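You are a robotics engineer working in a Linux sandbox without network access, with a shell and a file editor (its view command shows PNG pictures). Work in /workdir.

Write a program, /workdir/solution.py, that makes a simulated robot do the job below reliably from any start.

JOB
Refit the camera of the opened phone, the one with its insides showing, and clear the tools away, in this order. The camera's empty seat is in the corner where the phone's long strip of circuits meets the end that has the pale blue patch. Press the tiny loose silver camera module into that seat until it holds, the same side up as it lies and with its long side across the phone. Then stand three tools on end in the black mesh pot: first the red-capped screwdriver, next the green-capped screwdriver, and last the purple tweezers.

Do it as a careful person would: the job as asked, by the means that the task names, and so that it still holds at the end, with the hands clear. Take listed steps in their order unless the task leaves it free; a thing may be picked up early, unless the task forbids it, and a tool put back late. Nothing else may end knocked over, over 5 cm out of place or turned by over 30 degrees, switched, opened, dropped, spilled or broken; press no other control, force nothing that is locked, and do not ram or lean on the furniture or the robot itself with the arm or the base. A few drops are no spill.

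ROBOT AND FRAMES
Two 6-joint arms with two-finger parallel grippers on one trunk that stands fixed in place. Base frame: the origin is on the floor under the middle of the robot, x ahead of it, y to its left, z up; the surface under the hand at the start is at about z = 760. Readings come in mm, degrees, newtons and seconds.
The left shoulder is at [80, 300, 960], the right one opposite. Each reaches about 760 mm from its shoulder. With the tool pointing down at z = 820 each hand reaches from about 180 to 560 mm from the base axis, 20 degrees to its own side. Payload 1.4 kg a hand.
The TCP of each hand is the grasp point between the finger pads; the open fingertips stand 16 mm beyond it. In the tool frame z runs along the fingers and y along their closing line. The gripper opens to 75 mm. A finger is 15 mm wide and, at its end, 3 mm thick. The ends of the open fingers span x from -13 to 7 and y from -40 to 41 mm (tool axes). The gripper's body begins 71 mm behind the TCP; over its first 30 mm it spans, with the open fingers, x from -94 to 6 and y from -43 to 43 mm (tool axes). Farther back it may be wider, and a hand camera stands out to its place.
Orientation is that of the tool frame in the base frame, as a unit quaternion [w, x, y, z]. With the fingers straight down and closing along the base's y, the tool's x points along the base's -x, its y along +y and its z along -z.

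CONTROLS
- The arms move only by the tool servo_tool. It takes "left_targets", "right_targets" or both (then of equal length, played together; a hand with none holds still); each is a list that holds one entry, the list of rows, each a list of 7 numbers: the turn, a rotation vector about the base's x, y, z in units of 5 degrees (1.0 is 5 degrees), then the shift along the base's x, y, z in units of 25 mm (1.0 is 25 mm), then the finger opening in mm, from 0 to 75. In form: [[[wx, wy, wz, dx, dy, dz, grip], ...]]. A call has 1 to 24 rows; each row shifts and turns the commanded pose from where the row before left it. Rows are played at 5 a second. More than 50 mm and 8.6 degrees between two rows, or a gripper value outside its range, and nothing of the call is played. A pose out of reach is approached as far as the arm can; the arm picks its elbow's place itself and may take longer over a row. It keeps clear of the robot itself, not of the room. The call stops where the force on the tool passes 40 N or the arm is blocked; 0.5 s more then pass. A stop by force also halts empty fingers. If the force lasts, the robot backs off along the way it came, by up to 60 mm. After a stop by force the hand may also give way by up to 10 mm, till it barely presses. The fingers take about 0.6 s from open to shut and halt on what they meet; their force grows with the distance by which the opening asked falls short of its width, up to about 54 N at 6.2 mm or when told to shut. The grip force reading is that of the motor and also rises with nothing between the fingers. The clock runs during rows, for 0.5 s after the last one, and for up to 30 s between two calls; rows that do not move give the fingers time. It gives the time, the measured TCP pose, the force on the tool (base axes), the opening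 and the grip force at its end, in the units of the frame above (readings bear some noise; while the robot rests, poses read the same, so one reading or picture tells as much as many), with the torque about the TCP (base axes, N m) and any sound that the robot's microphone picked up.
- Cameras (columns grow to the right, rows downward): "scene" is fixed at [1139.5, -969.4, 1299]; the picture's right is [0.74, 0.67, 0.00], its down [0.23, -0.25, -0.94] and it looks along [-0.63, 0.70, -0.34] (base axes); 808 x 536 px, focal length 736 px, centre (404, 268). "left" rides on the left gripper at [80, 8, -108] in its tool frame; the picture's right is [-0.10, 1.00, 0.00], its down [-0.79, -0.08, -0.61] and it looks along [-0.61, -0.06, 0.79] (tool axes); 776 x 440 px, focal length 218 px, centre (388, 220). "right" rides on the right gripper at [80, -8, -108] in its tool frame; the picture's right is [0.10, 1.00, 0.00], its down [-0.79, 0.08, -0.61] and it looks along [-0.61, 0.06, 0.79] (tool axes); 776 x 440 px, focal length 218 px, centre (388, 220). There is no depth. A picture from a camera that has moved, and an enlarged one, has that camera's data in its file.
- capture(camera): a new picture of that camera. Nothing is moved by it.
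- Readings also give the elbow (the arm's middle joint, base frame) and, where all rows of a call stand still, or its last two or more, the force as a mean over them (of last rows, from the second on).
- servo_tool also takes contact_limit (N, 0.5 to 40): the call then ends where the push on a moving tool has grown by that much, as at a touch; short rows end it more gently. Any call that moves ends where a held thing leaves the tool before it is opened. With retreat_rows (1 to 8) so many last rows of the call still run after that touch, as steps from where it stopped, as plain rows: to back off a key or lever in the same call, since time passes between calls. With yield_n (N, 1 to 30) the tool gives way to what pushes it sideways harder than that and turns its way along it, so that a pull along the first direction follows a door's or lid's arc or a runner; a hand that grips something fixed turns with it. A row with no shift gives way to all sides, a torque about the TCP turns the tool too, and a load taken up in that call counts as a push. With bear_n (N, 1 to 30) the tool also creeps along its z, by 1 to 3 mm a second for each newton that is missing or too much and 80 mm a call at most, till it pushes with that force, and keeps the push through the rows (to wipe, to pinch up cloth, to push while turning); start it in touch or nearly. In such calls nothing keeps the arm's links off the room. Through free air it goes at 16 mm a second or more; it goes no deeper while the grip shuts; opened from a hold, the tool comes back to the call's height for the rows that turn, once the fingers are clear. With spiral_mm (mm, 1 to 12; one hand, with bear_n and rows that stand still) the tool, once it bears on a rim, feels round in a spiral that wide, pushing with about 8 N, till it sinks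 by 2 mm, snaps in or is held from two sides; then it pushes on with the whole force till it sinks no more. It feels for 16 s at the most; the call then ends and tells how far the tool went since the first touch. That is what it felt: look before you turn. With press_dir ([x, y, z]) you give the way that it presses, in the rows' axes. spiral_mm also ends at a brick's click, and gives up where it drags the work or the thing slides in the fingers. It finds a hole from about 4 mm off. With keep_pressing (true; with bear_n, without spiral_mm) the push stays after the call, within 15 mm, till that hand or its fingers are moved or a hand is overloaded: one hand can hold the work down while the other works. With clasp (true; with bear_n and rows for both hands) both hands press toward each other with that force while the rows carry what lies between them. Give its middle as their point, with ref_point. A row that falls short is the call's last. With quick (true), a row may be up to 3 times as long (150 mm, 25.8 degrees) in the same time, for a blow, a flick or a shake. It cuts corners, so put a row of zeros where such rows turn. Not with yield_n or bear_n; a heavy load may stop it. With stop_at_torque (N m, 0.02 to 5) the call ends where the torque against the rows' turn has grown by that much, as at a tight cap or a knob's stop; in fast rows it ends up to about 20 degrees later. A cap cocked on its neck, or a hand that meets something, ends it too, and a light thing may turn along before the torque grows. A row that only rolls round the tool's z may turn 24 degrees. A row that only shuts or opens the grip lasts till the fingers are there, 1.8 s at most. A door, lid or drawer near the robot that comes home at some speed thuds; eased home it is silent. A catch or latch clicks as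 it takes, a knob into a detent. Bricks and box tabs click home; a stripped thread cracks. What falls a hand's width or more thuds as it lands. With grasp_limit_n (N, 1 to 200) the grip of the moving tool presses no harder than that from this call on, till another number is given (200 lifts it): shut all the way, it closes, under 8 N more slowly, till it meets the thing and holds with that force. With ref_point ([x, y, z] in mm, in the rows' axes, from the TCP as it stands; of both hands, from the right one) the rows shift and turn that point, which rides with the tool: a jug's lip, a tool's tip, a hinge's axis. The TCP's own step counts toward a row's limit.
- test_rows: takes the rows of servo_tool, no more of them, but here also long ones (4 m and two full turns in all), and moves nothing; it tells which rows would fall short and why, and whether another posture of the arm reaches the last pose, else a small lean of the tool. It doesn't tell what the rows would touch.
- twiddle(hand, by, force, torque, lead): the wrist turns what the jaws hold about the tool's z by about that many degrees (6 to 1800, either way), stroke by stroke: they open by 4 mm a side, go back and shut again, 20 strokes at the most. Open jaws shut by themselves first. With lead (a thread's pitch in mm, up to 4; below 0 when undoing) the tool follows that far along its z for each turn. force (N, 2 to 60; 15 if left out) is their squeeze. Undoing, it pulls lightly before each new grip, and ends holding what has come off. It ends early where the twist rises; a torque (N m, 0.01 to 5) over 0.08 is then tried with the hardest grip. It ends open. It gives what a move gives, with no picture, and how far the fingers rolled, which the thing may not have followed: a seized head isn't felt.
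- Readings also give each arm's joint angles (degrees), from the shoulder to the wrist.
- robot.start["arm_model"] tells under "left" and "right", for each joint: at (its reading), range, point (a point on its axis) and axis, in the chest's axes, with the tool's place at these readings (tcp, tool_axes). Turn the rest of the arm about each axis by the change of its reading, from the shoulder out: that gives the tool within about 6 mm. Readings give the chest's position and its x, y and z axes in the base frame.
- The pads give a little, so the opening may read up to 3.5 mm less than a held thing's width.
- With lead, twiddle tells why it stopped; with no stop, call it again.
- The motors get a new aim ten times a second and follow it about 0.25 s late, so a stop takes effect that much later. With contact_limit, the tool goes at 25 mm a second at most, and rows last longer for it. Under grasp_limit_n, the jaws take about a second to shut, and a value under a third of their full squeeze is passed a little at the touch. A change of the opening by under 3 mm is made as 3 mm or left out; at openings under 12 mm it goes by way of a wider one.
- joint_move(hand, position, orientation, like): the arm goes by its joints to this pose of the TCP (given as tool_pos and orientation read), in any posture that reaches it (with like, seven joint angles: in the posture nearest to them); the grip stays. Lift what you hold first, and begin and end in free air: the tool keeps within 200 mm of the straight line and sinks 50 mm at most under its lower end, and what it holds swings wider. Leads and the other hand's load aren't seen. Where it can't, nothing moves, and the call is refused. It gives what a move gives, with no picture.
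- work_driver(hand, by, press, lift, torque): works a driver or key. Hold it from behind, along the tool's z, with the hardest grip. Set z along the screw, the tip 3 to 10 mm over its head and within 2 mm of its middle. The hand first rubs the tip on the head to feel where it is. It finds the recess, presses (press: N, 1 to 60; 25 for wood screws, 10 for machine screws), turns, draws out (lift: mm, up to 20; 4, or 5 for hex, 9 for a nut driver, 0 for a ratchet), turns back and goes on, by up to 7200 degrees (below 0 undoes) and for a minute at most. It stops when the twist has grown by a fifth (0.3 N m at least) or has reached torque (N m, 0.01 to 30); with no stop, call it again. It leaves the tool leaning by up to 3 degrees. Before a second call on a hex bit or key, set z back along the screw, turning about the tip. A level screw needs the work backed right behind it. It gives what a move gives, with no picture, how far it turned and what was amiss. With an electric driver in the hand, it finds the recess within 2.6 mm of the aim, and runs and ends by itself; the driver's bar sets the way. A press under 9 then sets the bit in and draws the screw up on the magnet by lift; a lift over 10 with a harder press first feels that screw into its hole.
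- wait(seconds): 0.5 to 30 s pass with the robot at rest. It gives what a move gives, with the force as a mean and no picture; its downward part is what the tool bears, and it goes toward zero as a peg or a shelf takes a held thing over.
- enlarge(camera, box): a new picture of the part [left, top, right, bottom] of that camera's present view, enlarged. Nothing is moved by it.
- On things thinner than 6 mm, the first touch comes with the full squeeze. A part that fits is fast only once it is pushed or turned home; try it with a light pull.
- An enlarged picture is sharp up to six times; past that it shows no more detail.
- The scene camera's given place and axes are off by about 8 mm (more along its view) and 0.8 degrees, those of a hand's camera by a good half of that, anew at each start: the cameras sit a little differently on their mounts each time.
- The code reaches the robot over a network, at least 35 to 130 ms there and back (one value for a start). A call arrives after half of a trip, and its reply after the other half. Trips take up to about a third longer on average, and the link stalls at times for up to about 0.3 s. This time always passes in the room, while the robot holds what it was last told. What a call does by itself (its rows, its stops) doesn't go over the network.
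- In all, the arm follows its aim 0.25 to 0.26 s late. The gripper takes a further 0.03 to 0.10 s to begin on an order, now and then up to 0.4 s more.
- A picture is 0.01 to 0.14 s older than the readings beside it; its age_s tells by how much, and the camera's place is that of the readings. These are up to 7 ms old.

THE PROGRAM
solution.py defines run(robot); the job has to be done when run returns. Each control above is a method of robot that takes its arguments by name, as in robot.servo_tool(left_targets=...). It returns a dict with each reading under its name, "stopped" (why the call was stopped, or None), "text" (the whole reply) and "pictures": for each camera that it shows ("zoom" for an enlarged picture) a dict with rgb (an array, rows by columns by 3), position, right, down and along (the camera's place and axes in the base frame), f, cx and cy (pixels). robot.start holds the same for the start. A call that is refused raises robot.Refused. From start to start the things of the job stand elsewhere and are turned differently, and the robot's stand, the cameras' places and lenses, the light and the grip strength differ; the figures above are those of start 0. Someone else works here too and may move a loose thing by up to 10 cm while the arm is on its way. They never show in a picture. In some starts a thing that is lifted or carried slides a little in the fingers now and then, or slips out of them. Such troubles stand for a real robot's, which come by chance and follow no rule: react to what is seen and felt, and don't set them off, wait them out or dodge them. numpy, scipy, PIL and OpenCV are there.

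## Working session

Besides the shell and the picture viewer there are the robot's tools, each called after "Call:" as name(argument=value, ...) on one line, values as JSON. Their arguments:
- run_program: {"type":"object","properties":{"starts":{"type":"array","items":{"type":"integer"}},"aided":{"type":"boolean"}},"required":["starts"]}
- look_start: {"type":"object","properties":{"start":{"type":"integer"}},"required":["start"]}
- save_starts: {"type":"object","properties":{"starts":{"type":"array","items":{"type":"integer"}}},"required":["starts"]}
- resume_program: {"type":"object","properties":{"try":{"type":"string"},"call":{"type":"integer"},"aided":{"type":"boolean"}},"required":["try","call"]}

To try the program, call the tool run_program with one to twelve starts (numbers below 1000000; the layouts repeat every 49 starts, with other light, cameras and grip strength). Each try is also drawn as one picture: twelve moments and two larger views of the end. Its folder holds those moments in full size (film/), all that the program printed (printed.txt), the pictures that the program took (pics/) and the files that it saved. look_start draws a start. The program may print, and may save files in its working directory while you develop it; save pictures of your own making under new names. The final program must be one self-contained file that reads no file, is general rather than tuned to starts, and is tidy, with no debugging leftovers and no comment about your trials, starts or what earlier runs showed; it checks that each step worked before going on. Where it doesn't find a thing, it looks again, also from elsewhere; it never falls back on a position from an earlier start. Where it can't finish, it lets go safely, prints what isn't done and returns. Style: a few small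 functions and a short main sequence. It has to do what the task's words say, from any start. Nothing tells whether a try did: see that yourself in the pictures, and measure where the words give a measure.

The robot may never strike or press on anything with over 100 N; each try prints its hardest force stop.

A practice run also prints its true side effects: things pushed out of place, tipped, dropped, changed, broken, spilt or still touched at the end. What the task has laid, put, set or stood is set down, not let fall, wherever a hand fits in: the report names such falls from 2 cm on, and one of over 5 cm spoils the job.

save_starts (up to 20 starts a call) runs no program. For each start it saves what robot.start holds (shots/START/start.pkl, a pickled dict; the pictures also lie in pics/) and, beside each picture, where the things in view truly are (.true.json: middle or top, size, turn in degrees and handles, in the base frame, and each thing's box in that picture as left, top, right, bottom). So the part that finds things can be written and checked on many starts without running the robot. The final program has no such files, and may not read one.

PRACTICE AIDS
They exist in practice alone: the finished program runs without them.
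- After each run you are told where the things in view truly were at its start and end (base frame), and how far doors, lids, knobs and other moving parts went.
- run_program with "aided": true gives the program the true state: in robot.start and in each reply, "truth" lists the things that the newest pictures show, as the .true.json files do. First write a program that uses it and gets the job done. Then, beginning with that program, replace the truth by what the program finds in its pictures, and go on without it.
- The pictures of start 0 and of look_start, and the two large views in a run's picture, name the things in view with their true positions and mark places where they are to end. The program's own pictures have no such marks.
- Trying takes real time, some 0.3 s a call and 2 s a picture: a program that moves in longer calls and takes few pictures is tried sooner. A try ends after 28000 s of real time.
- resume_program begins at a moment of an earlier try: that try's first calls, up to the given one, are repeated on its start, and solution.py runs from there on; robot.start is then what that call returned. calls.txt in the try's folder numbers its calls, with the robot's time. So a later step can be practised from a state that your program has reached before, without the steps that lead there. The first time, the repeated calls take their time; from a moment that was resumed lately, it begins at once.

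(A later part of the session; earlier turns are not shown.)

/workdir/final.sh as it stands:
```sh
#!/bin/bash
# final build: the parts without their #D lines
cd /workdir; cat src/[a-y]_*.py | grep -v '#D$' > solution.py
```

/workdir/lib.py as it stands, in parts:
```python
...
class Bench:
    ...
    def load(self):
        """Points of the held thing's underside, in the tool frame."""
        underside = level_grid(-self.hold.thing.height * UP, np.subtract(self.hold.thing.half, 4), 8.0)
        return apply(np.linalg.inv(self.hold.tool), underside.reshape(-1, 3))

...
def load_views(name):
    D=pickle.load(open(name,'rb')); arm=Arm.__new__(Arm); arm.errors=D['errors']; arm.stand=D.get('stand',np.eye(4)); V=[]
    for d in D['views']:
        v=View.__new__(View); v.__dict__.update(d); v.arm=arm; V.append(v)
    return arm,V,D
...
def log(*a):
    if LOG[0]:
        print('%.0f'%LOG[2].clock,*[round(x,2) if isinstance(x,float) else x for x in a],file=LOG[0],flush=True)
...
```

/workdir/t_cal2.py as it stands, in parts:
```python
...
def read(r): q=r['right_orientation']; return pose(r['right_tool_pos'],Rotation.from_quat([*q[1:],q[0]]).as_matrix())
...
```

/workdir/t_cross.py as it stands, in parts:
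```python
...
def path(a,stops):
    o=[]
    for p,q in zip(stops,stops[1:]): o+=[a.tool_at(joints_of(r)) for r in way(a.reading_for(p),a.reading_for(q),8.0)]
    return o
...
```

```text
truly, parts that move: heating plate switch turns from -11 (shut) to 11 (open) degrees: -11 at the start, -11 to -11 on the way, -11 at the end; green swivel cap turns from 0 (shut) to 360 (open) degrees: -2.9 at the start, -2.9 to 6.6 on the way, 6.6 at the end; red swivel cap turns from 0 (shut) to 360 (open) degrees: -2.9 at the start, -4.5 to 28.3 on the way, -4.5 at the end; steel tweezers leg turns from 0 (shut) to 1 (open) degrees: -0 at the start, -0 to -0 on the way, -0 at the end; purple tweezers leg turns from 0 (shut) to 1 (open) degrees: -0 at the start, -0 to 1.1 on the way, -0 at the end; heating plate dial turns from 0 (shut) to 240 (open) degrees: 0 at the start, 0 to 0 on the way, 0 at the end; white phone side key slides from 0 (shut) to 1 (open) mm: -0 at the start, -0 to -0 on the way, -0 at the end; opened phone side key slides from 0 (shut) to 1 (open) mm: -0 at the start, -0 to -0 on the way, -0 at the end
The job is done.

start 376: the program ran to its end; ended at 663 s after 457 calls; force stops 0; side effects: none; picture: runs/066_start376/film.png
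truly, at the start (base frame, mm): opened phone middle [414.0, -223.0, 763.0], turned -4.0 degrees; red-capped screwdriver middle [478.0, -317.0, 766.0], turned 87.0 degrees; pen pot middle [614.0, -239.0, 809.0], turned -110.0 degrees; green-capped screwdriver middle [482.0, -360.0, 766.0], turned 87.0 degrees; purple tweezers middle [603.0, -363.0, 766.0], turned 39.0 degrees; steel pry card middle [463.0, -360.0, 760.0], turned -138.0 degrees; red swivel cap middle [539.0, -309.0, 770.0], turned to -2.9 degrees (shut 0.0, open 360.0); green swivel cap middle [543.0, -352.0, 770.0], turned to -2.9 degrees (shut 0.0, open 360.0); camera module middle [540.0, -220.0, 761.0], turned -82.0 degrees; heating plate switch middle [463.0, -468.0, 780.0], turned to -11.0 degrees (shut -11.0, open 11.0); steel tweezers leg middle [548.0, -379.0, 763.0], turned to -0.0 degrees (shut 0.0, open 1.0); steel tweezers middle [543.0, -375.0, 763.0], turned -154.0 degrees; purple tweezers leg middle [599.0, -363.0, 766.0], turned to -0.0 degrees (shut 0.0, open 1.0); tape roll middle [616.0, -420.0, 770.0], turned -160.0 degrees; bubble wrap middle [632.0, -416.0, 761.0], its own corners [[583.0, -364.0, 761.0], [577.0, -460.0, 761.0], [681.0, -468.0, 761.0], [687.0, -372.0, 761.0]], 100% lying open; cracked black phone middle [505.0, -54.0, 764.0], turned -88.0 degrees
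truly, at the end (base frame, mm): opened phone middle [414.0, -223.0, 763.0], turned -4.0 degrees; red-capped screwdriver middle [621.0, -245.0, 813.0], turned -157.0 degrees; pen pot middle [615.0, -239.0, 809.0], turned -110.0 degrees; green-capped screwdriver middle [610.0, -245.0, 813.0], turned 23.0 degrees; purple tweezers middle [605.0, -242.0, 822.0], turned 179.0 degrees; steel pry card middle [463.0, -364.0, 760.0], turned -135.0 degrees; camera module middle [347.0, -200.0, 763.0], turned 176.0 degrees; opened phone side key middle [377.0, -183.0, 764.0], slid to -0.0 (shut 0.0, open 1.0); heating plate switch middle [463.0, -468.0, 780.0], turned to -11.0 degrees (shut -11.0, open 11.0); steel tweezers leg middle [548.0, -379.0, 763.0], turned to -0.0 degrees (shut 0.0, open 1.0); steel tweezers middle [543.0, -375.0, 763.0], turned -154.0 degrees; purple tweezers leg middle [606.0, -245.0, 825.0], turned to -0.0 degrees (shut 0.0, open 1.0); green swivel cap middle [639.0, -266.0, 864.0], turned to 27.3 degrees (shut 0.0, open 360.0); red swivel cap middle [646.0, -221.0, 865.0], turned to -19.8 degrees (shut 0.0, open 360.0); white phone middle [506.0, 29.0, 765.0], turned -85.0 degrees; yellowed phone case middle [506.0, 29.0, 765.0], turned -85.0 degrees
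truly, parts that move: red swivel cap turns from 0 (shut) to 360 (open) degrees: -2.9 at the start, -19.9 to 1.4 on the way, -19.8 at the end; green swivel cap turns from 0 (shut) to 360 (open) degrees: -2.9 at the start, -12.2 to 31.7 on the way, 27.3 at the end; heating plate switch turns from -11 (shut) to 11 (open) degrees: -11 at the start, -11 to -11 on the way, -11 at the end; steel tweezers leg turns from 0 (shut) to 1 (open) degrees: -0 at the start, -0 to -0 on the way, -0 at the end; purple tweezers leg turns from 0 (shut) to 1 (open) degrees: -0 at the start, -0 to 1.1 on the way, -0 at the end; heating plate dial turns from 0 (shut) to 240 (open) degrees: 0 at the start, 0 to 0 on the way, 0 at the end; white phone side key slides from 0 (shut) to 1 (open) mm: -0 at the start, -0 to -0 on the way, -0 at the end; opened phone side key slides from 0 (shut) to 1 (open) mm: -0 at the start, -0 to -0 on the way, -0 at the end
Trying again: the fingers missed the green-capped screwdriver
The job is done.

start 377: the program ran to its end; ended at 609 s after 419 calls; force stops 1, the hardest at 40 N; side effects: none; picture: runs/066_start377/film.png
truly, at the start (base frame, mm): opened phone middle [377.0, -207.0, 763.0], turned 8.0 degrees; red-capped screwdriver middle [428.0, -317.0, 766.0], turned 87.0 degrees; pen pot middle [586.0, -261.0, 809.0], turned 84.0 degrees; green-capped screwdriver middle [432.0, -360.0, 766.0], turned 87.0 degrees; purple tweezers middle [553.0, -363.0, 766.0], turned 39.0 degrees; steel pry card middle [413.0, -360.0, 760.0], turned -138.0 degrees; red swivel cap middle [489.0, -309.0, 770.0], turned to -2.9 degrees (shut 0.0, open 360.0); green swivel cap middle [493.0, -352.0, 770.0], turned to -2.9 degrees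 (shut 0.0, open 360.0); camera module middle [490.0, -220.0, 761.0], turned -82.0 degrees; steel tweezers leg middle [498.0, -379.0, 763.0], turned to -0.0 degrees (shut 0.0, open 1.0); steel tweezers middle [493.0, -375.0, 763.0], turned -154.0 degrees; heating plate switch middle [413.0, -468.0, 780.0], turned to -11.0 degrees (shut -11.0, open 11.0); purple tweezers leg middle [549.0, -363.0, 766.0], turned to -0.0 degrees (shut 0.0, open 1.0); tape roll middle [566.0, -420.0, 770.0], turned -160.0 degrees; bubble wrap middle [582.0, -416.0, 761.0], its own corners [[533.0, -364.0, 761.0], [527.0, -460.0, 761.0], [631.0, -468.0, 761.0], [637.0, -372.0, 761.0]], 100% lying open; cracked black phone middle [455.0, -54.0, 764.0], turned -88.0 degrees
truly, at the end (base frame, mm): opened phone middle [377.0, -207.0, 763.0], turned 8.0 degrees; red-capped screwdriver middle [596.0, -264.0, 813.0], turned -25.0 degrees; pen pot middle [587.0, -260.0, 809.0], turned 84.0 degrees; green-capped screwdriver middle [585.0, -264.0, 813.0], turned 5.0 degrees; purple tweezers middle [580.0, -258.0, 821.0], turned -170.0 degrees; steel pry card middle [413.0, -360.0, 760.0], turned -138.0 degrees; camera module middle [307.0, -198.0, 763.0], turned -170.0 degrees; steel tweezers leg middle [498.0, -379.0, 763.0], turned to -0.0 degrees (shut 0.0, open 1.0); steel tweezers middle [493.0, -375.0, 763.0], turned -154.0 degrees; purple tweezers leg middle [581.0, -261.0, 824.0], turned to -0.0 degrees (shut 0.0, open 1.0); heating plate switch middle [413.0, -468.0, 780.0], turned to -11.0 degrees (shut -11.0, open 11.0); green swivel cap middle [614.0, -284.0, 865.0], turned to 7.2 degrees (shut 0.0, open 360.0); red swivel cap middle [608.0, -231.0, 864.0], turned to -12.6 degrees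 (shut 0.0, open 360.0); tape roll middle [597.0, -418.0, 770.0], turned -131.0 degrees; white phone middle [456.0, 29.0, 765.0], turned -85.0 degrees; yellowed phone case middle [456.0, 29.0, 765.0], turned -85.0 degrees
truly, parts that move: red swivel cap turns from 0 (shut) to 360 (open) degrees: -2.9 at the start, -14.4 to 7.2 on the way, -12.6 at the end; green swivel cap turns from 0 (shut) to 360 (open) degrees: -2.9 at the start, -3 to 8.1 on the way, 7.2 at the end; steel tweezers leg turns from 0 (shut) to 1 (open) degrees: -0 at the start, -0 to -0 on the way, -0 at the end; heating plate switch turns from -11 (shut) to 11 (open) degrees: -11 at the start, -11 to -11 on the way, -11 at the end; purple tweezers leg turns from 0 (shut) to 1 (open) degrees: -0 at the start, -0 to 1.1 on the way, -0 at the end; heating plate dial turns from 0 (shut) to 240 (open) degrees: 0 at the start, 0 to 0 on the way, 0 at the end; white phone side key slides from 0 (shut) to 1 (open) mm: -0 at the start, -0 to -0 on the way, -0 at the end; opened phone side key slides from 0 (shut) to 1 (open) mm: -0 at the start, -0 to -0 on the way, -0 at the end
Trying again: stopped in row 3 (right hand): the force on the tool passed its limit at 40 N (the readings are from after the stop)
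The job is done.

start 378: the program ran to its end; ended at 531 s after 358 calls; force stops 0; side effects: none; picture: runs/066_start378/film.png
truly, at the start (base frame, mm): opened phone middle [426.0, -120.0, 763.0], turned -160.0 degrees; red-capped screwdriver middle [478.0, -267.0, 766.0], turned 87.0 degrees; pen pot middle [632.0, -161.0, 809.0], turned -53.0 degrees; green-capped screwdriver middle [482.0, -310.0, 766.0], turned 87.0 degrees; purple tweezers middle [603.0, -313.0, 766.0], turned 39.0 degrees; steel pry card middle [463.0, -310.0, 760.0], turned -138.0 degrees; heating plate switch middle [463.0, -418.0, 780.0], turned to -11.0 degrees (shut -11.0, open 11.0); green swivel cap middle [543.0, -302.0, 770.0], turned to -2.9 degrees (shut 0.0, open 360.0); red swivel cap middle [539.0, -259.0, 770.0], turned to -2.9 degrees (shut 0.0, open 360.0); steel tweezers leg middle [548.0, -329.0, 763.0], turned to -0.0 degrees (shut 0.0, open 1.0); steel tweezers middle [543.0, -325.0, 763.0], turned -154.0 degrees; camera module middle [540.0, -170.0, 761.0], turned -82.0 degrees; purple tweezers leg middle [599.0, -313.0, 766.0], turned to -0.0 degrees (shut 0.0, open 1.0); tape roll middle [616.0, -370.0, 770.0], turned -160.0 degrees; heating plate dial middle [464.0, -541.0, 788.0], turned to 0.0 degrees (shut 0.0, open 240.0); bubble wrap middle [632.0, -366.0, 761.0], its own corners [[583.0, -314.0, 761.0], [577.0, -410.0, 761.0], [681.0, -418.0, 761.0], [687.0, -322.0, 761.0]], 100% lying open
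truly, at the end (base frame, mm): opened phone middle [426.0, -120.0, 763.0], turned -160.0 degrees; red-capped screwdriver middle [638.0, -164.0, 813.0], turned -108.0 degrees; pen pot middle [630.0, -163.0, 809.0], turned -53.0 degrees; green-capped screwdriver middle [628.0, -166.0, 813.0], turned 103.0 degrees; purple tweezers middle [621.0, -159.0, 821.0], turned -138.0 degrees; steel pry card middle [463.0, -310.0, 760.0], turned -138.0 degrees; heating plate switch middle [463.0, -418.0, 780.0], turned to -11.0 degrees (shut -11.0, open 11.0); steel tweezers leg middle [548.0, -329.0, 763.0], turned to -0.0 degrees (shut 0.0, open 1.0); steel tweezers middle [543.0, -325.0, 763.0], turned -154.0 degrees; opened phone side key middle [477.0, -141.0, 764.0], slid to -0.0 (shut 0.0, open 1.0); white phone middle [506.0, 79.0, 765.0], turned -85.0 degrees; yellowed phone case middle [506.0, 79.0, 765.0], turned -85.0 degrees; camera module middle [497.0, -114.0, 763.0], turned -160.0 degrees; purple tweezers leg middle [623.0, -161.0, 824.0], turned to -0.0 degrees (shut 0.0, open 1.0); tape roll middle [619.0, -373.0, 770.0], turned -161.0 degrees; heating plate dial middle [464.0, -541.0, 788.0], turned to 0.0 degrees (shut 0.0, open 240.0)
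truly, parts that move: heating plate switch turns from -11 (shut) to 11 (open) degrees: -11 at the start, -11 to -11 on the way, -11 at the end; green swivel cap turns from 0 (shut) to 360 (open) degrees: -2.9 at the start, -3.2 to 5 on the way, 4.8 at the end; red swivel cap turns from 0 (shut) to 360 (open) degrees: -2.9 at the start, -2.9 to 16.8 on the way, 13.5 at the end; steel tweezers leg turns from 0 (shut) to 1 (open) degrees: -0 at the start, -0 to -0 on the way, -0 at the end; purple tweezers leg turns from 0 (shut) to 1 (open) degrees: -0 at the start, -0 to 1.1 on the way, -0 at the end; heating plate dial turns from 0 (shut) to 240 (open) degrees: 0 at the start, 0 to 0 on the way, 0 at the end; white phone side key slides from 0 (shut) to 1 (open) mm: -0 at the start, -0 to -0 on the way, -0 at the end; cracked black phone side key slides from 0 (shut) to 1 (open) mm: -0 at the start, -0 to -0 on the way, -0 at the end
The job is done.

start 379: the program ran to its end; ended at 592 s after 427 calls; force stops 0; side effects: none; picture: runs/066_start379/film.png
truly, at the start (base frame, mm): opened phone middle [422.0, -144.0, 763.0], turned 157.0 degrees; red-capped screwdriver middle [478.0, -267.0, 766.0], turned 87.0 degrees; pen pot middle [611.0, -125.0, 809.0], turned -91.0 degrees; green-capped screwdriver middle [482.0, -310.0, 766.0], turned 87.0 degrees; purple tweezers middle [634.0, -241.0, 764.0], turned 49.0 degrees; steel pry card middle [463.0, -310.0, 760.0], turned -138.0 degrees; heating plate switch middle [463.0, -418.0, 780.0], turned to -11.0 degrees (shut -11.0, open 11.0); green swivel cap middle [543.0, -302.0, 770.0], turned to -2.9 degrees (shut 0.0, open 360.0); red swivel cap middle [539.0, -259.0, 770.0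], turned to -2.9 degrees (shut 0.0, open 360.0); steel tweezers leg middle [548.0, -329.0, 763.0], turned to -0.0 degrees (shut 0.0, open 1.0); steel tweezers middle [543.0, -325.0, 763.0], turned -154.0 degrees; camera module middle [540.0, -170.0, 761.0], turned -82.0 degrees; tape roll middle [616.0, -370.0, 770.0], turned -160.0 degrees; heating plate dial middle [464.0, -541.0, 788.0], turned to 0.0 degrees (shut 0.0, open 240.0); purple tweezers leg middle [630.0, -242.0, 764.0], turned to -0.0 degrees (shut 0.0, open 1.0); bubble wrap middle [632.0, -366.0, 761.0], its own corners [[583.0, -314.0, 761.0], [577.0, -410.0, 761.0], [680.0, -418.0, 761.0], [687.0, -322.0, 761.0]], 100% lying open
truly, at the end (base frame, mm): opened phone middle [422.0, -144.0, 763.0], turned 157.0 degrees; red-capped screwdriver middle [625.0, -125.0, 813.0], turned 64.0 degrees; pen pot middle [614.0, -123.0, 809.0], turned -89.0 degrees; green-capped screwdriver middle [614.0, -126.0, 813.0], turned 75.0 degrees; purple tweezers middle [606.0, -121.0, 820.0], turned -130.0 degrees; steel pry card middle [463.0, -310.0, 760.0], turned -138.0 degrees; heating plate switch middle [463.0, -418.0, 780.0], turned to -11.0 degrees (shut -11.0, open 11.0); opened phone side key middle [444.0, -194.0, 764.0], slid to -0.0 (shut 0.0, open 1.0); camera module middle [478.0, -188.0, 763.0], turned -25.0 degrees; steel tweezers leg middle [548.0, -329.0, 763.0], turned to -0.0 degrees (shut 0.0, open 1.0); steel tweezers middle [543.0, -325.0, 763.0], turned -154.0 degrees; white phone middle [506.0, 79.0, 765.0], turned -85.0 degrees; yellowed phone case middle [506.0, 79.0, 765.0], turned -85.0 degrees; heating plate dial middle [464.0, -541.0, 788.0], turned to 0.0 degrees (shut 0.0,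 open 240.0); used phone battery middle [400.0, -555.0, 762.0], turned -94.0 degrees; tape roll middle [616.0, -370.0, 770.0], turned -160.0 degrees
truly, parts that move: heating plate switch turns from -11 (shut) to 11 (open) degrees: -11 at the start, -11 to -11 on the way, -11 at the end; green swivel cap turns from 0 (shut) to 360 (open) degrees: -2.9 at the start, -15 to 10.5 on the way, -9.1 at the end; red swivel cap turns from 0 (shut) to 360 (open) degrees: -2.9 at the start, -2.9 to 35.7 on the way, 35.7 at the end; steel tweezers leg turns from 0 (shut) to 1 (open) degrees: -0 at the start, -0 to -0 on the way, -0 at the end; heating plate dial turns from 0 (shut) to 240 (open) degrees: 0 at the start, 0 to 0 on the way, 0 at the end; purple tweezers leg turns from 0 (shut) to 1 (open) degrees: -0 at the start, -0 to 0.4 on the way, -0 at the end; white phone side key slides from 0 (shut) to 1 (open) mm: -0 at the start, -0 to -0 on the way, -0 at the end; opened phone side key slides from 0 (shut) to 1 (open) mm: -0 at the start, -0 to -0 on the way, -0 at the end
The job is done.

start 380: the program ran to its end; ended at 631 s after 455 calls; force stops 0; side effects: none; picture: runs/066_start380/film.png
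truly, at the start (base frame, mm): opened phone middle [405.0, -156.0, 763.0], turned -100.0 degrees; red-capped screwdriver middle [428.0, -267.0, 766.0], turned 87.0 degrees; pen pot middle [569.0, -185.0, 809.0], turned -132.0 degrees; green-capped screwdriver middle [432.0, -310.0, 766.0], turned 87.0 degrees; purple tweezers middle [553.0, -313.0, 766.0], turned 39.0 degrees; steel pry card middle [413.0, -310.0, 760.0], turned -138.0 degrees; green swivel cap middle [493.0, -302.0, 770.0], turned to -2.9 degrees (shut 0.0, open 360.0); red swivel cap middle [489.0, -259.0, 770.0], turned to -2.9 degrees (shut 0.0, open 360.0); heating plate switch middle [413.0, -418.0, 780.0], turned to -11.0 degrees (shut -11.0, open 11.0); steel tweezers leg middle [498.0, -329.0, 763.0], turned to -0.0 degrees (shut 0.0, open 1.0); steel tweezers middle [493.0, -325.0, 763.0], turned -154.0 degrees; purple tweezers leg middle [549.0, -313.0, 766.0], turned to -0.0 degrees (shut 0.0, open 1.0); camera module middle [490.0, -170.0, 761.0], turned -82.0 degrees; tape roll middle [566.0, -370.0, 770.0], turned -160.0 degrees; bubble wrap middle [582.0, -366.0, 761.0], its own corners [[533.0, -314.0, 761.0], [527.0, -410.0, 761.0], [631.0, -418.0, 761.0], [637.0, -322.0, 761.0]], 100% lying open; screen heating plate middle [511.0, -494.0, 771.0], turned -93.0 degrees
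truly, at the end (base frame, mm): opened phone middle [404.0, -155.0, 763.0], turned -101.0 degrees; red-capped screwdriver middle [576.0, -188.0, 813.0], turned -165.0 degrees; pen pot middle [569.0, -185.0, 809.0], turned -132.0 degrees; green-capped screwdriver middle [566.0, -199.0, 813.0], turned 96.0 degrees; purple tweezers middle [568.0, -188.0, 818.0], turned 176.0 degrees; steel pry card middle [413.0, -311.0, 760.0], turned -138.0 degrees; heating plate switch middle [413.0, -418.0, 780.0], turned to -11.0 degrees (shut -11.0, open 11.0); steel tweezers leg middle [498.0, -329.0, 763.0], turned to -0.0 degrees (shut 0.0, open 1.0); steel tweezers middle [493.0, -325.0, 763.0], turned -154.0 degrees; green swivel cap middle [599.0, -205.0, 865.0], turned to -2.9 degrees (shut 0.0, open 360.0); purple tweezers leg middle [570.0, -191.0, 820.0], turned to -0.0 degrees (shut 0.0, open 1.0); red swivel cap middle [593.0, -157.0, 864.0], turned to -20.7 degrees (shut 0.0, open 360.0); tape roll middle [567.0, -370.0, 770.0], turned -160.0 degrees; white phone middle [456.0, 79.0, 765.0], turned -85.0 degrees; yellowed phone case middle [456.0, 79.0, 765.0], turned -85.0 degrees; opened phone side key middle [449.0, -123.0, 764.0], slid to -0.0 (shut 0.0, open 1.0)
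truly, parts that move: green swivel cap turns from 0 (shut) to 360 (open) degrees: -2.9 at the start, -4.6 to -2.8 on the way, -2.9 at the end; red swivel cap turns from 0 (shut) to 360 (open) degrees: -2.9 at the start, -20.7 to -2.9 on the way, -20.7 at the end; heating plate switch turns from -11 (shut) to 11 (open) degrees: -11 at the start, -11 to -11 on the way, -11 at the end; steel tweezers leg turns from 0 (shut) to 1 (open) degrees: -0 at the start, -0 to -0 on the way, -0 at the end; purple tweezers leg turns from 0 (shut) to 1 (open) degrees: -0 at the start, -0 to 1.1 on the way, -0 at the end; heating plate dial turns from 0 (shut) to 240 (open) degrees: 0 at the start, 0 to 0 on the way, 0 at the end; cracked black phone side key slides from 0 (shut) to 1 (open) mm: -0 at the start, -0 to -0 on the way, -0 at the end; white phone side key slides from 0 (shut) to 1 (open) mm: -0 at the start, -0 to -0 on the way, -0 at the end
The job is done.

start 381: the program ran to its end; ended at 523 s after 359 calls; force stops 0; side effects: none; picture: runs/066_start381/film.png
truly, at the start (base frame, mm): opened phone middle [374.0, -182.0, 763.0], turned -9.0 degrees; red-capped screwdriver middle [428.0, -267.0, 766.0], turned 87.0 degrees; pen pot middle [597.0, -131.0, 809.0], turned 14.0 degrees; green-capped screwdriver middle [432.0, -310.0, 766.0], turned 87.0 degrees; purple tweezers middle [553.0, -313.0, 766.0], turned 39.0 degrees; steel pry card middle [413.0, -310.0, 760.0], turned -138.0 degrees; green swivel cap middle [493.0, -302.0, 770.0], turned to -2.9 degrees (shut 0.0, open 360.0); red swivel cap middle [489.0, -259.0, 770.0], turned to -2.9 degrees (shut 0.0, open 360.0); heating plate switch middle [413.0, -418.0, 780.0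], turned to -11.0 degrees (shut -11.0, open 11.0); steel tweezers leg middle [498.0, -329.0, 763.0], turned to -0.0 degrees (shut 0.0, open 1.0); steel tweezers middle [493.0, -325.0, 763.0], turned -154.0 degrees; purple tweezers leg middle [549.0, -313.0, 766.0], turned to -0.0 degrees (shut 0.0, open 1.0); camera module middle [490.0, -170.0, 761.0], turned -82.0 degrees; tape roll middle [566.0, -370.0, 770.0], turned -160.0 degrees; bubble wrap middle [582.0, -366.0, 761.0], its own corners [[533.0, -314.0, 761.0], [527.0, -410.0, 761.0], [631.0, -418.0, 761.0], [637.0, -322.0, 761.0]], 100% lying open; screen heating plate middle [511.0, -494.0, 771.0], turned -93.0 degrees
truly, at the end (base frame, mm): opened phone middle [374.0, -182.0, 763.0], turned -9.0 degrees; red-capped screwdriver middle [600.0, -117.0, 818.0], turned 6.0 degrees; pen pot middle [596.0, -131.0, 809.0], turned 14.0 degrees; green-capped screwdriver middle [597.0, -131.0, 813.0], turned -119.0 degrees; purple tweezers middle [590.0, -131.0, 820.0], turned -161.0 degrees; steel pry card middle [413.0, -310.0, 760.0], turned -138.0 degrees; heating plate switch middle [413.0, -418.0, 780.0], turned to -11.0 degrees (shut -11.0, open 11.0); steel tweezers leg middle [498.0, -329.0, 763.0], turned to -0.0 degrees (shut 0.0, open 1.0); steel tweezers middle [493.0, -325.0, 763.0], turned -154.0 degrees; camera module middle [309.0, -153.0, 763.0], turned -7.0 degrees; white phone middle [456.0, 79.0, 765.0], turned -85.0 degrees; yellowed phone case middle [456.0, 79.0, 765.0], turned -85.0 degrees; tape roll middle [569.0, -373.0, 770.0], turned -160.0 degrees; bubble wrap middle [582.0, -366.0, 761.0], its own corners [[533.0, -314.0, 761.0], [527.0, -410.0, 761.0], [630.0, -418.0, 761.0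], [637.0, -322.0, 761.0]], 100% lying open; lid middle [580.0, 73.0, 852.0], turned 14.0 degrees; purple tweezers leg middle [593.0, -133.0, 822.0], turned to -0.0 degrees (shut 0.0, open 1.0)
truly, parts that move: green swivel cap turns from 0 (shut) to 360 (open) degrees: -2.9 at the start, -2.9 to 37.4 on the way, 32 at the end; red swivel cap turns from 0 (shut) to 360 (open) degrees: -2.9 at the start, -8.1 to -0.4 on the way, -0.4 at the end; heating plate switch turns from -11 (shut) to 11 (open) degrees: -11 at the start, -11 to -11 on the way, -11 at the end; steel tweezers leg turns from 0 (shut) to 1 (open) degrees: -0 at the start, -0 to -0 on the way, -0 at the end; purple tweezers leg turns from 0 (shut) to 1 (open) degrees: -0 at the start, -0 to 1.1 on the way, -0 at the end; heating plate dial turns from 0 (shut) to 240 (open) degrees: 0 at the start, 0 to 0 on the way, 0 at the end; white phone side key slides from 0 (shut) to 1 (open) mm: -0 at the start, -0 to -0 on the way, -0 at the end; opened phone side key slides from 0 (shut) to 1 (open) mm: -0 at the start, -0 to -0 on the way, -0 at the end
The job is done.

start 382: the program ran to its end; ended at 637 s after 474 calls; force stops 0; side effects: none; picture: runs/066_start382/film.png
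truly, at the start (base frame, mm): opened phone middle [372.0, -134.0, 763.0], turned -179.0 degrees; red-capped screwdriver middle [428.0, -267.0, 766.0], turned 87.0 degrees; pen pot middle [561.0, -194.0, 809.0], turned 91.0 degrees; green-capped screwdriver middle [432.0, -310.0, 766.0], turned 87.0 degrees; purple tweezers middle [553.0, -313.0, 766.0], turned 39.0 degrees; steel pry card middle [413.0, -310.0, 760.0], turned -138.0 degrees; green swivel cap middle [493.0, -302.0, 770.0], turned to -2.9 degrees (shut 0.0, open 360.0); red swivel cap middle [489.0, -259.0, 770.0], turned to -2.9 degrees (shut 0.0, open 360.0); heating plate switch middle [413.0, -418.0, 780.0], turned to -11.0 degrees (shut -11.0, open 11.0); steel tweezers leg middle [498.0, -329.0, 763.0], turned to -0.0 degrees (shut 0.0, open 1.0); steel tweezers middle [493.0, -325.0, 763.0], turned -154.0 degrees; purple tweezers leg middle [549.0, -313.0, 766.0], turned to -0.0 degrees (shut 0.0, open 1.0); camera module middle [490.0, -170.0, 761.0], turned -82.0 degrees; tape roll middle [566.0, -370.0, 770.0], turned -160.0 degrees; bubble wrap middle [582.0, -366.0, 761.0], its own corners [[533.0, -314.0, 761.0], [527.0, -410.0, 761.0], [631.0, -418.0, 761.0], [637.0, -322.0, 761.0]], 100% lying open; screen heating plate middle [511.0, -494.0, 771.0], turned -93.0 degrees
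truly, at the end (base frame, mm): opened phone middle [372.0, -134.0, 763.0], turned -179.0 degrees; red-capped screwdriver middle [573.0, -196.0, 813.0], turned -42.0 degrees; pen pot middle [562.0, -194.0, 809.0], turned 91.0 degrees; green-capped screwdriver middle [565.0, -203.0, 815.0], turned 145.0 degrees; purple tweezers middle [561.0, -193.0, 818.0], turned -177.0 degrees; steel pry card middle [413.0, -310.0, 760.0], turned -138.0 degrees; heating plate switch middle [413.0, -418.0, 780.0], turned to -11.0 degrees (shut -11.0, open 11.0); steel tweezers leg middle [498.0, -329.0, 763.0], turned to -0.0 degrees (shut 0.0, open 1.0); steel tweezers middle [493.0, -325.0, 763.0], turned -154.0 degrees; green swivel cap middle [596.0, -211.0, 868.0], turned to -23.5 degrees (shut 0.0, open 360.0); purple tweezers leg middle [565.0, -195.0, 819.0], turned to 0.1 degrees (shut 0.0, open 1.0); camera module middle [441.0, -151.0, 763.0], turned 1.0 degrees; red swivel cap middle [578.0, -161.0, 864.0], turned to 1.0 degrees (shut 0.0, open 360.0); tape roll middle [566.0, -370.0, 770.0], turned -160.0 degrees; white phone middle [456.0, 79.0, 765.0], turned -85.0 degrees; yellowed phone case middle [456.0, 79.0, 765.0], turned -85.0 degrees
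truly, parts that move: green swivel cap turns from 0 (shut) to 360 (open) degrees: -2.9 at the start, -23.5 to -1.9 on the way, -23.5 at the end; red swivel cap turns from 0 (shut) to 360 (open) degrees: -2.9 at the start, -3.4 to 2.1 on the way, 1 at the end; heating plate switch turns from -11 (shut) to 11 (open) degrees: -11 at the start, -11 to -11 on the way, -11 at the end; steel tweezers leg turns from 0 (shut) to 1 (open) degrees: -0 at the start, -0 to -0 on the way, -0 at the end; purple tweezers leg turns from 0 (shut) to 1 (open) degrees: -0 at the start, -0 to 1.1 on the way, 0.1 at the end; heating plate dial turns from 0 (shut) to 240 (open) degrees: 0 at the start, 0 to 0 on the way, 0 at the end; cracked black phone side key slides from 0 (shut) to 1 (open) mm: -0 at the start, -0 to -0 on the way, -0 at the end; opened phone side key slides from 0 (shut) to 1 (open) mm: -0 at the start, -0 to -0 on the way, -0 at the end
The job is done.

start 383: the program ran to its end; ended at 454 s after 300 calls; force stops 0; side effects: none; picture: runs/066_start383/film.png
truly, at the start (base frame, mm): opened phone middle [374.0, -168.0, 763.0], turned 29.0 degrees; red-capped screwdriver middle [428.0, -267.0, 766.0], turned 87.0 degrees; pen pot middle [594.0, -199.0, 809.0], turned -22.0 degrees; green-capped screwdriver middle [432.0, -310.0, 766.0], turned 87.0 degrees; purple tweezers middle [401.0, -369.0, 764.0], turned -173.0 degrees; steel pry card middle [413.0, -310.0, 760.0], turned -138.0 degrees; purple tweezers leg middle [404.0, -372.0, 764.0], turned to -0.0 degrees (shut 0.0, open 1.0); green swivel cap middle [493.0, -302.0, 770.0], turned to -2.9 degrees (shut 0.0, open 360.0); red swivel cap middle [489.0, -259.0, 770.0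], turned to -2.9 degrees (shut 0.0, open 360.0); heating plate switch middle [413.0, -418.0, 780.0], turned to -11.0 degrees (shut -11.0, open 11.0); steel tweezers leg middle [498.0, -329.0, 763.0], turned to -0.0 degrees (shut 0.0, open 1.0); steel tweezers middle [493.0, -325.0, 763.0], turned -154.0 degrees; camera module middle [490.0, -170.0, 761.0], turned -82.0 degrees; tape roll middle [566.0, -370.0, 770.0], turned -160.0 degrees; bubble wrap middle [582.0, -366.0, 761.0], its own corners [[533.0, -314.0, 761.0], [527.0, -410.0, 761.0], [630.0, -418.0, 761.0], [637.0, -322.0, 761.0]], 100% lying open; screen heating plate middle [511.0, -494.0, 771.0], turned -93.0 degrees
truly, at the end (base frame, mm): opened phone middle [374.0, -168.0, 763.0], turned 29.0 degrees; red-capped screwdriver middle [605.0, -207.0, 813.0], turned -180.0 degrees; pen pot middle [593.0, -200.0, 809.0], turned -22.0 degrees; green-capped screwdriver middle [593.0, -201.0, 813.0], turned 122.0 degrees; purple tweezers middle [588.0, -200.0, 820.0], turned -170.0 degrees; steel pry card middle [413.0, -310.0, 760.0], turned -138.0 degrees; heating plate switch middle [413.0, -418.0, 780.0], turned to -11.0 degrees (shut -11.0, open 11.0); steel tweezers leg middle [498.0, -329.0, 763.0], turned to -0.0 degrees (shut 0.0, open 1.0); steel tweezers middle [493.0, -325.0, 763.0], turned -154.0 degrees; camera module middle [305.0, -185.0, 763.0], turned -147.0 degrees; purple tweezers leg middle [589.0, -203.0, 822.0], turned to -0.0 degrees (shut 0.0, open 1.0); green swivel cap middle [623.0, -219.0, 864.0], turned to -30.2 degrees (shut 0.0, open 360.0); white phone middle [456.0, 79.0, 765.0], turned -85.0 degrees; yellowed phone case middle [456.0, 79.0, 765.0], turned -85.0 degrees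; tape roll middle [566.0, -370.0, 770.0], turned -160.0 degrees; red swivel cap middle [621.0, -176.0, 865.0], turned to -9.4 degrees (shut 0.0, open 360.0)
truly, parts that move: purple tweezers leg turns from 0 (shut) to 1 (open) degrees: -0 at the start, -0 to 0.1 on the way, -0 at the end; green swivel cap turns from 0 (shut) to 360 (open) degrees: -2.9 at the start, -30.4 to -2.9 on the way, -30.2 at the end; red swivel cap turns from 0 (shut) to 360 (open) degrees: -2.9 at the start, -12.6 to -2.9 on the way, -9.4 at the end; heating plate switch turns from -11 (shut) to 11 (open) degrees: -11 at the start, -11 to -11 on the way, -11 at the end; steel tweezers leg turns from 0 (shut) to 1 (open) degrees: -0 at the start, -0 to -0 on the way, -0 at the end; heating plate dial turns from 0 (shut) to 240 (open) degrees: 0 at the start, 0 to 0 on the way, 0 at the end; cracked black phone side key slides from 0 (shut) to 1 (open) mm: -0 at the start, -0 to -0 on the way, -0 at the end; opened phone side key slides from 0 (shut) to 1 (open) mm: -0 at the start, -0 to -0 on the way, -0 at the end
The job is done.

start 384: the program ran to its end; ended at 538 s after 357 calls; force stops 0; side effects: none; picture: runs/066_start384/film.png
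truly, at the start (base frame, mm): opened phone middle [411.0, -142.0, 763.0], turned -74.0 degrees; red-capped screwdriver middle [478.0, -267.0, 766.0], turned 87.0 degrees; pen pot middle [636.0, -204.0, 809.0], turned 107.0 degrees; green-capped screwdriver middle [482.0, -310.0, 766.0], turned 87.0 degrees; purple tweezers middle [603.0, -313.0, 766.0], turned 39.0 degrees; steel pry card middle [463.0, -310.0, 760.0], turned -138.0 degrees; heating plate switch middle [463.0, -418.0, 780.0], turned to -11.0 degrees (shut -11.0, open 11.0); green swivel cap middle [543.0, -302.0, 770.0], turned to -2.9 degrees (shut 0.0, open 360.0); red swivel cap middle [539.0, -259.0, 770.0], turned to -2.9 degrees (shut 0.0, open 360.0); steel tweezers leg middle [548.0, -329.0, 763.0], turned to -0.0 degrees (shut 0.0, open 1.0); steel tweezers middle [543.0, -325.0, 763.0], turned -154.0 degrees; purple tweezers leg middle [599.0, -313.0, 766.0], turned to -0.0 degrees (shut 0.0, open 1.0); tape roll middle [616.0, -370.0, 770.0], turned -160.0 degrees; heating plate dial middle [464.0, -541.0, 788.0], turned to 0.0 degrees (shut 0.0, open 240.0); bubble wrap middle [632.0, -366.0, 761.0], its own corners [[583.0, -314.0, 761.0], [577.0, -410.0, 761.0], [681.0, -418.0, 761.0], [687.0, -322.0, 761.0]], 100% lying open; white phone middle [506.0, 79.0, 765.0], turned -85.0 degrees
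truly, at the end (base frame, mm): opened phone middle [411.0, -142.0, 763.0], turned -74.0 degrees; red-capped screwdriver middle [641.0, -208.0, 813.0], turned 139.0 degrees; pen pot middle [635.0, -203.0, 809.0], turned 107.0 degrees; green-capped screwdriver middle [631.0, -209.0, 813.0], turned 55.0 degrees; purple tweezers middle [626.0, -189.0, 819.0], turned -143.0 degrees; steel pry card middle [463.0, -310.0, 760.0], turned -138.0 degrees; heating plate switch middle [463.0, -418.0, 780.0], turned to -11.0 degrees (shut -11.0, open 11.0); steel tweezers leg middle [548.0, -329.0, 763.0], turned to -0.0 degrees (shut 0.0, open 1.0); steel tweezers middle [543.0, -325.0, 763.0], turned -154.0 degrees; white phone middle [506.0, 79.0, 765.0], turned -85.0 degrees; yellowed phone case middle [506.0, 79.0, 765.0], turned -85.0 degrees; purple tweezers leg middle [628.0, -191.0, 822.0], turned to -0.0 degrees (shut 0.0, open 1.0); green swivel cap middle [658.0, -230.0, 865.0], turned to -1.2 degrees (shut 0.0, open 360.0); camera module middle [409.0, -71.0, 763.0], turned -74.0 degrees; tape roll middle [616.0, -370.0, 770.0], turned -160.0 degrees; heating plate dial middle [464.0, -541.0, 788.0], turned to 0.0 degrees (shut 0.0, open 240.0)
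truly, parts that move: heating plate switch turns from -11 (shut) to 11 (open) degrees: -11 at the start, -11 to -11 on the way, -11 at the end; green swivel cap turns from 0 (shut) to 360 (open) degrees: -2.9 at the start, -5.2 to -1.2 on the way, -1.2 at the end; red swivel cap turns from 0 (shut) to 360 (open) degrees: -2.9 at the start, -11.4 to -2.2 on the way, -11.4 at the end; steel tweezers leg turns from 0 (shut) to 1 (open) degrees: -0 at the start, -0 to -0 on the way, -0 at the end; purple tweezers leg turns from 0 (shut) to 1 (open) degrees: -0 at the start, -0 to 1.1 on the way, -0 at the end; heating plate dial turns from 0 (shut) to 240 (open) degrees: 0 at the start, 0 to 0 on the way, 0 at the end; white phone side key slides from 0 (shut) to 1 (open) mm: -0 at the start, -0 to -0 on the way, -0 at the end; cracked black phone side key slides from 0 (shut) to 1 (open) mm: -0 at the start, -0 to -0 on the way, -0 at the end
The job is done.
```

```bash
cd /workdir && ./final.sh; grep -v "settle\|step\|in pot\|dump\|bared\|foot seen\|still mov" runs/066_start371/log.txt | cut -c1-190 | head -40; echo ......; grep -v "settle\|   step\|in pot\|dump\|bared\|foot seen\|still mov\|find pot\|leg\|bear" runs/066_start371/log.txt | awk '$1>520' | cut -c1-170 | head -90
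```

```text
86 find pot [ 574.64 -190.22  766.  ] yaw -1.3 0.89
86 find phone [ 381.31 -145.04  763.  ] yaw -177.8 0.74
86 find module [ 483.44 -170.37  763.  ] yaw 7.4 0.83
86 module in seat [10.21 32.59  0.  ] yaw 95.2
86 grip [-0.    1.71 14.4 ] yaw -90.0 (0, -20, 16, 28) goal [ 490. -120.  763.] yaw 47.4 False
105 confirm camera module [-0.12  0.58  0.  ] yaw 1.1 0.93
114    bear 3 tip [ 486.62 -172.56  761.83] yaw -81.12 [-3.8, -2.8, 3.9] []
114 touch [ 2.69  0.93 -0.54]
117 shut [-1.26 -0.64  0.22] 16.2
117 carry 0.0 [ 488.74 -118.84  777.4 ] yaw -42.6 lifts [ 0. -0. -0. -0. -0. -0. -0. -0. -0. -0. -0. -0. -0.]
120    leg [-0.35  0.2   0.43]
121    leg [ 1.6  -1.97  1.9 ]
122    leg [ 0.29 -1.37  1.56]
125    leg [ 0.86 -1.68  2.11]
128    leg end [-0.06 -1.07  6.1 ]
135    bear 3 tip [ 494.68 -122.03  762.58] yaw -42.26 [-3.3, -3.4, 4.1] []
135 touch [2.05 0.7  0.2 ]
162 find pot [ 574.28 -190.    766.  ] yaw 0.5 0.9
162 find phone [ 381.56 -144.63  763.  ] yaw -177.9 0.76
162 find module [ 491.92 -120.16  763.  ] yaw 49.3 0.77
162 module in seat [-39.47  42.67   0.  ] yaw 137.2
162 grip [-0.  0. 13.] yaw 180.0 (0, 0, 10, 22) goal [ 450.71 -161.14  772.  ] yaw 92.1 True
178 confirm camera module [ 1.18 -0.06  0.  ] yaw -0.6 0.99
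187    bear 3 tip [ 496.84 -117.73  759.91] yaw -131.47 [3.5, 1.6, 3.5] []
187 touch [ 3.86  1.5  -0.09]
190 shut [-1.39 -0.53  0.09] 9.4
190 carry 0.0 [ 450.27 -149.15  791.  ] yaw -87.9 lifts [ 0. -0. -0. -0. -0. -0. -0. -0. -0. -0. -0. -0. -0.]
191    leg [-1.13  0.03 -1.1 ]
192    leg [-2.8  -1.04 -8.26]
194    leg [ 0.4  -0.33  2.22]
196    leg [-0.39 -2.5   2.15]
198    leg end [ 0.56 -0.95  1.59]
199 confirm seat [0.47 0.44 0.  ] yaw 0.0 0.88
199 posts 0.37
199 TROUBLE the seat's gold posts are not where they should be [] [ 450.72 -150.16  792.49] yaw -87.4 9.4
199 carry 6.0 [ 490. -105.  776.] yaw -151.3 lifts [ 0. -0. -0. -0. -0. -1. -1. -1. -1. -1. -1. -1. -1.]
199    leg [0. 0. 0.]
206    leg [-0.73  3.97  9.46]
208    leg [-2.09  2.36  9.67]
210    leg [-0.69  0.37  9.54]
......
543 find pair of purple tweezers [ 404.48 -376.73  765.  ] yaw 179.3 0.91
543 grip [-30.  -0.  11.] yaw -0.0 (-30, 0, 15, 27) goal [ 571.71 -190.58  841.56] yaw -167.9 True
554 confirm pair of purple tweezers [-4.85 45.59  0.  ] yaw 2.5 0.33
554 TROUBLE the pair of purple tweezers is not where it should be [] [ 437.85 -376.81  805.12] yaw 179.6 27.1
574 find pair of purple tweezers [ 358.64 -386.57  765.  ] yaw 164.9 0.87
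574 grip [-30.  -0.  11.] yaw -0.0 (-30, 0, 15, 27) goal [ 572.42 -189.92  841.56] yaw -167.9 True
583 confirm pair of purple tweezers [1.18 0.22 0.  ] yaw 1.7 0.75
591 touch [-0.1  -0.22  9.71]
594 shut [ 2.02  0.33 -2.91] 0.0
598 TROUBLE the fingers missed the pair of purple tweezers [] [ 390.61 -392.77  807.13] yaw 166.6 12.0
617 find pair of purple tweezers [ 358.33 -385.21  765.  ] yaw 165.5 0.88
617 grip [-30.  -0.  11.] yaw -0.0 (-30, 0, 15, 27) goal [ 572.1  -190.21  841.56] yaw -167.9 True
628 confirm pair of purple tweezers [0.44 0.41 0.  ] yaw 0.9 0.8
635 touch [-0.61 -0.39  9.33]
638 shut [ 4.03 -0.62 -2.15] 0.0
642 TROUBLE the fingers missed the pair of purple tweezers [] [ 391.75 -393.41  810.41] yaw 166.7 12.0
664 find pair of purple tweezers [ 357.74 -386.1   765.  ] yaw 166.6 0.87
664 grip [-30.  -0.  11.] yaw -0.0 (-30, 0, 15, 27) goal [ 571.65 -190.27  841.56] yaw -167.9 True
674 confirm pair of purple tweezers [-0.64  0.25  0.  ] yaw 0.1 0.85
682 touch [0.25 0.38 9.88]
685 shut [ 2.23 -2.15 -2.67] 0.0
689 TROUBLE the fingers missed the pair of purple tweezers [] [ 389.9  -397.97  808.  ] yaw 165.8 12.0
710 find pair of purple tweezers [ 358.94 -384.67  765.  ] yaw 165.1 0.86
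710 grip [-30.  -0.  11.] yaw -0.0 (-30, 0, 15, 27) goal [ 576.54 -189.28  840.2 ] yaw -167.9 True
719 confirm pair of purple tweezers [1.23 0.65 0.  ] yaw 0.2 0.83
727 touch [-1.06  0.23  7.91]
729 shut [ 6.1  -2.24 -0.93] 0.0
733 TROUBLE the fingers missed the pair of purple tweezers [] [ 393.48 -395.39  809.62] yaw 165.1 12.0
753 find pair of purple tweezers [ 358.67 -385.17  765.  ] yaw 165.5 0.89
753 grip [-30.  -0.  11.] yaw -0.0 (-30, 0, 15, 27) goal [ 571.93 -190.71  841.56] yaw -167.9 True
764 confirm pair of purple tweezers [-0.26  0.26  0.  ] yaw 0.0 0.85
772 touch [ 0.72  0.29 10.37]
772 TROUBLE a finger landed on something beside the pair of purple tweezers [] [ 388.62 -392.71  786.37] yaw 164.9 26.9
792 find pair of purple tweezers [ 358.83 -385.28  765.  ] yaw 165.9 0.87
792 grip [-30.  -0.  11.] yaw -0.0 (-30, 0, 15, 27) goal [ 572.06 -190.03  841.56] yaw -167.9 True
801 confirm pair of purple tweezers [ 0.5  -0.21  0.  ] yaw 0.2 0.79
808 touch [-0.05  0.23  9.83]
810 shut [ 2.47 -1.09 -2.61] 0.0
814 TROUBLE the fingers missed the pair of purple tweezers [] [ 387.75 -392.77  807.01] yaw 165.8 12.0
833 find pair of purple tweezers [ 358.97 -385.22  765.  ] yaw 165.6 0.83
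833 grip [-30.  -0.  11.] yaw -0.0 (-30, 0, 15, 27) goal [ 571.73 -190.02  841.56] yaw -167.9 True
844 confirm pair of purple tweezers [0.12 0.09 0.  ] yaw -0.0 0.84
851 touch [ 0.22  0.42 10.33]
851 TROUBLE a finger landed on something beside the pair of purple tweezers [] [ 388.1  -392.33  786.33] yaw 165.4 26.9
872 find pair of purple tweezers [ 358.64 -384.72  765.  ] yaw 164.9 0.87
872 grip [-30.  -0.  11.] yaw -0.0 (-30, 0, 15, 27) goal [ 572.7  -190.02  841.56] yaw -167.9 True
882 confirm pair of purple tweezers [-0.02 -0.02  0.  ] yaw 0.2 0.85
890 touch [ 0.68  0.64 10.03]
890 TROUBLE a finger landed on something beside the pair of purple tweezers [] [ 388.34 -391.76  786.03] yaw 164.7 26.9
912 find pair of purple tweezers [ 358.02 -384.35  765.  ] yaw 165.0 0.91
912 grip [-30.  -0.  11.] yaw -0.0 (-30, 0, 15, 27) goal [ 571.86 -190.25  841.56] yaw -167.9 True
920 confirm pair of purple tweezers [-0.59  0.2   0.  ] yaw 1.7 0.8
927 touch [-0.77  1.57  6.08]
930 shut [ 6.59 -2.31  0.52] 0.0
934 TROUBLE the fingers missed the pair of purple tweezers [] [ 393.59 -394.48  809.02] yaw 166.0 12.0
955 find pair of purple tweezers [ 359.57 -383.09  765.  ] yaw 167.6 0.91
955 grip [-30.  -0.  11.] yaw -0.0 (-30, 0, 15, 27) goal [ 571.34 -190.49  841.56] yaw -167.9 True
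965 confirm pair of purple tweezers [-0.39  0.33  0.  ] yaw 0.3 0.86
972 touch [-0.12  0.51  6.8 ]
975 shut [-0.05 -1.39 -4.55] 7.6
990 lowered 25 [ 0.55  0.38 25.1 ] 7.6 []
992 lowered 0 [0.56 0.79 0.26] 7.6 []
992 inserted 0 [0.56 0.79 0.26] 7.6 []
```

```bash
cd /workdir && grep -B28 -A12 TROUBLE runs/066_start377/log.txt | grep -v "in pot\|dump\|foot seen" | cut -c1-200; echo; grep -h "   leg" runs/066_*/log.txt | tr -d '[]' | awk '{print $NF}' | sort -n | awk '{a[NR]=$1} END{print a[1],a[2],a[3],a[4],a[5],a[6],a[int(NR/2)],a[NR-2],a[NR-1],a[NR],NR}'; grep -h posts runs/066_*/log.txt | grep -v TROU| awk '{print $3}' | tr '\n' ' '
```

```text
366 pot bared 0
372 lowered 25 [-1.29 -1.37 23.79] 6.9 []
373 lowered 0 [0.92 1.23 2.01] 6.9 []
373 inserted 0 [0.92 1.23 2.01] 6.9 []
373 pot bared 0
398    still moving [-0.02 -0.12  0.21 -0.19 -0.02 -0.01]
402 find pot [ 580.87 -257.91  766.  ] yaw 2.3 0.87
423 find pot [ 580.82 -256.99  766.  ] yaw 3.8 0.89
423 find pair of purple tweezers [ 550.03 -360.34  765.  ] yaw 39.9 0.74
423 grip [-9.55  0.   12.47] yaw 180.0 (-5, 36, 15, 27) goal [ 475. -285.  765.] yaw 79.9 False
436 pot bared 0
440 confirm pair of purple tweezers [3.52 2.57 0.  ] yaw -0.3 0.72
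440    settle 1.5 0 [ 10.99  13.59 -20.48] False
443 TROUBLE stopped in row 3 (right hand): the force on the tool passed its limit at 40 N (the readings are from after the stop) ['stops so far: 1, the hardest at 40 N'] [ 538.96 -371.62  796.01] yaw 
466 find pot [ 581.79 -257.61  766.  ] yaw 0.7 0.89
466 find pair of purple tweezers [ 550.9  -362.24  765.  ] yaw 40.0 0.84
466 grip [17.45  0.   12.47] yaw 180.0 (22, 36, 15, 27) goal [ 475. -240.  765.] yaw 80.0 False
477 pot bared 0
481 confirm pair of purple tweezers [0.96 0.77 0.  ] yaw -0.1 0.81

-8.26 -3.57 -2.64 -2.14 -2.04 -1.84 2.35 13.02 13.23 14.02 170
0.37 0.91 0.92 0.92 0.9 0.75 0.91 0.84 0.91 0.91 0.91 0.91 0.92 0.85 
```

```bash
cd /workdir && grep -A3 "confirm seat" runs/066_start371/log.txt | head -4; grep -A1 "^674 confirm" runs/066_start371/log.txt; grep -A1 "^440 confirm\|^481 confirm" runs/066_start377/log.txt; python - <<'E'
import json,glob
f=sorted(glob.glob('/workdir/shots/*/pics/000_scene.true.json'))[0]
T=json.load(open(f)); T=T if isinstance(T,list) else T.get('things',T)
for t in T:
    if any(k in t['name'] for k in ('tape roll','heating plate','purple tweezers')): print({k:v for k,v in t.items() if k!='box'})
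E
python - <<'E'
import sys; sys.path.insert(0,'/workdir')
from lib import *
import re
def dumpafter(run,pat):
    L=open(run+'/log.txt').read().split('\n')
    i=next(i for i,l in enumerate(L) if re.match(pat,l)); return '%s/v%03d_confirm.pkl'%(run,int(L[i+1].split()[2]))
ims=[]
for r,p in (('runs/066_start371','199 confirm seat'),('runs/066_start371','674 confirm'),('runs/066_start377','440 confirm'),('runs/066_start377','481 confirm')):
    a,V,D=load_views(dumpafter(r,p)); ims.append(V[0].rgb)
cv2.imwrite('tmp/a.png',np.vstack([np.hstack(ims[:2]),np.hstack(ims[2:])])[...,::-1])
E
```

```text
199 confirm seat [0.47 0.44 0.  ] yaw 0.0 0.88
199 dump 12 confirm
199 posts 0.37
199 TROUBLE the seat's gold posts are not where they should be [] [ 450.72 -150.16  792.49] yaw -87.4 9.4
674 confirm pair of purple tweezers [-0.64  0.25  0.  ] yaw 0.1 0.85
674 dump 62 confirm
440 confirm pair of purple tweezers [3.52 2.57 0.  ] yaw -0.3 0.72
440 dump 38 confirm
--
481 confirm pair of purple tweezers [0.96 0.77 0.  ] yaw -0.1 0.81
481 dump 42 confirm
{'name': 'purple tweezers', 'centre': [478.0, -373.0, 764.0], 'size': [127.0, 15.0, 8.0], 'yaw': -171.0, 'tilt': 0, 'foot_top_z': [760.0, 768.0]}
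{'name': 'purple tweezers leg', 'centre': [481.0, -375.0, 764.0], 'moves': 'turns', 'axis': [0.0, 0.0, -1.0], 'pivot': [527.0, -365.0, 764.0], 'now': -0.0, 'shut_open': [0.0, 1.0]}
{'name': 'heating plate switch', 'centre': [463.0, -418.0, 780.0], 'handles': [[469.0, -419.0, 785.0]], 'moves': 'turns', 'axis': [0.05, 1.0, 0.0], 'pivot': [464.0, -418.0, 779.0], 'now': -11.0, 'shut_open': [-11.0, 11.0]}
{'name': 'tape roll', 'centre': [616.0, -370.0, 770.0], 'size': [90.0, 88.0, 15.0], 'yaw': -160.0, 'tilt': 0, 'foot_top_z': [762.0, 777.0]}
{'name': 'heating plate dial', 'centre': [464.0, -541.0, 788.0], 'handles': [[464.0, -541.0, 790.0]], 'moves': 'turns', 'axis': [0.0, 0.0, -1.0], 'pivot': [464.0, -541.0, 779.0], 'now': 0.0, 'shut_open': [0.0, 240.0]}
```

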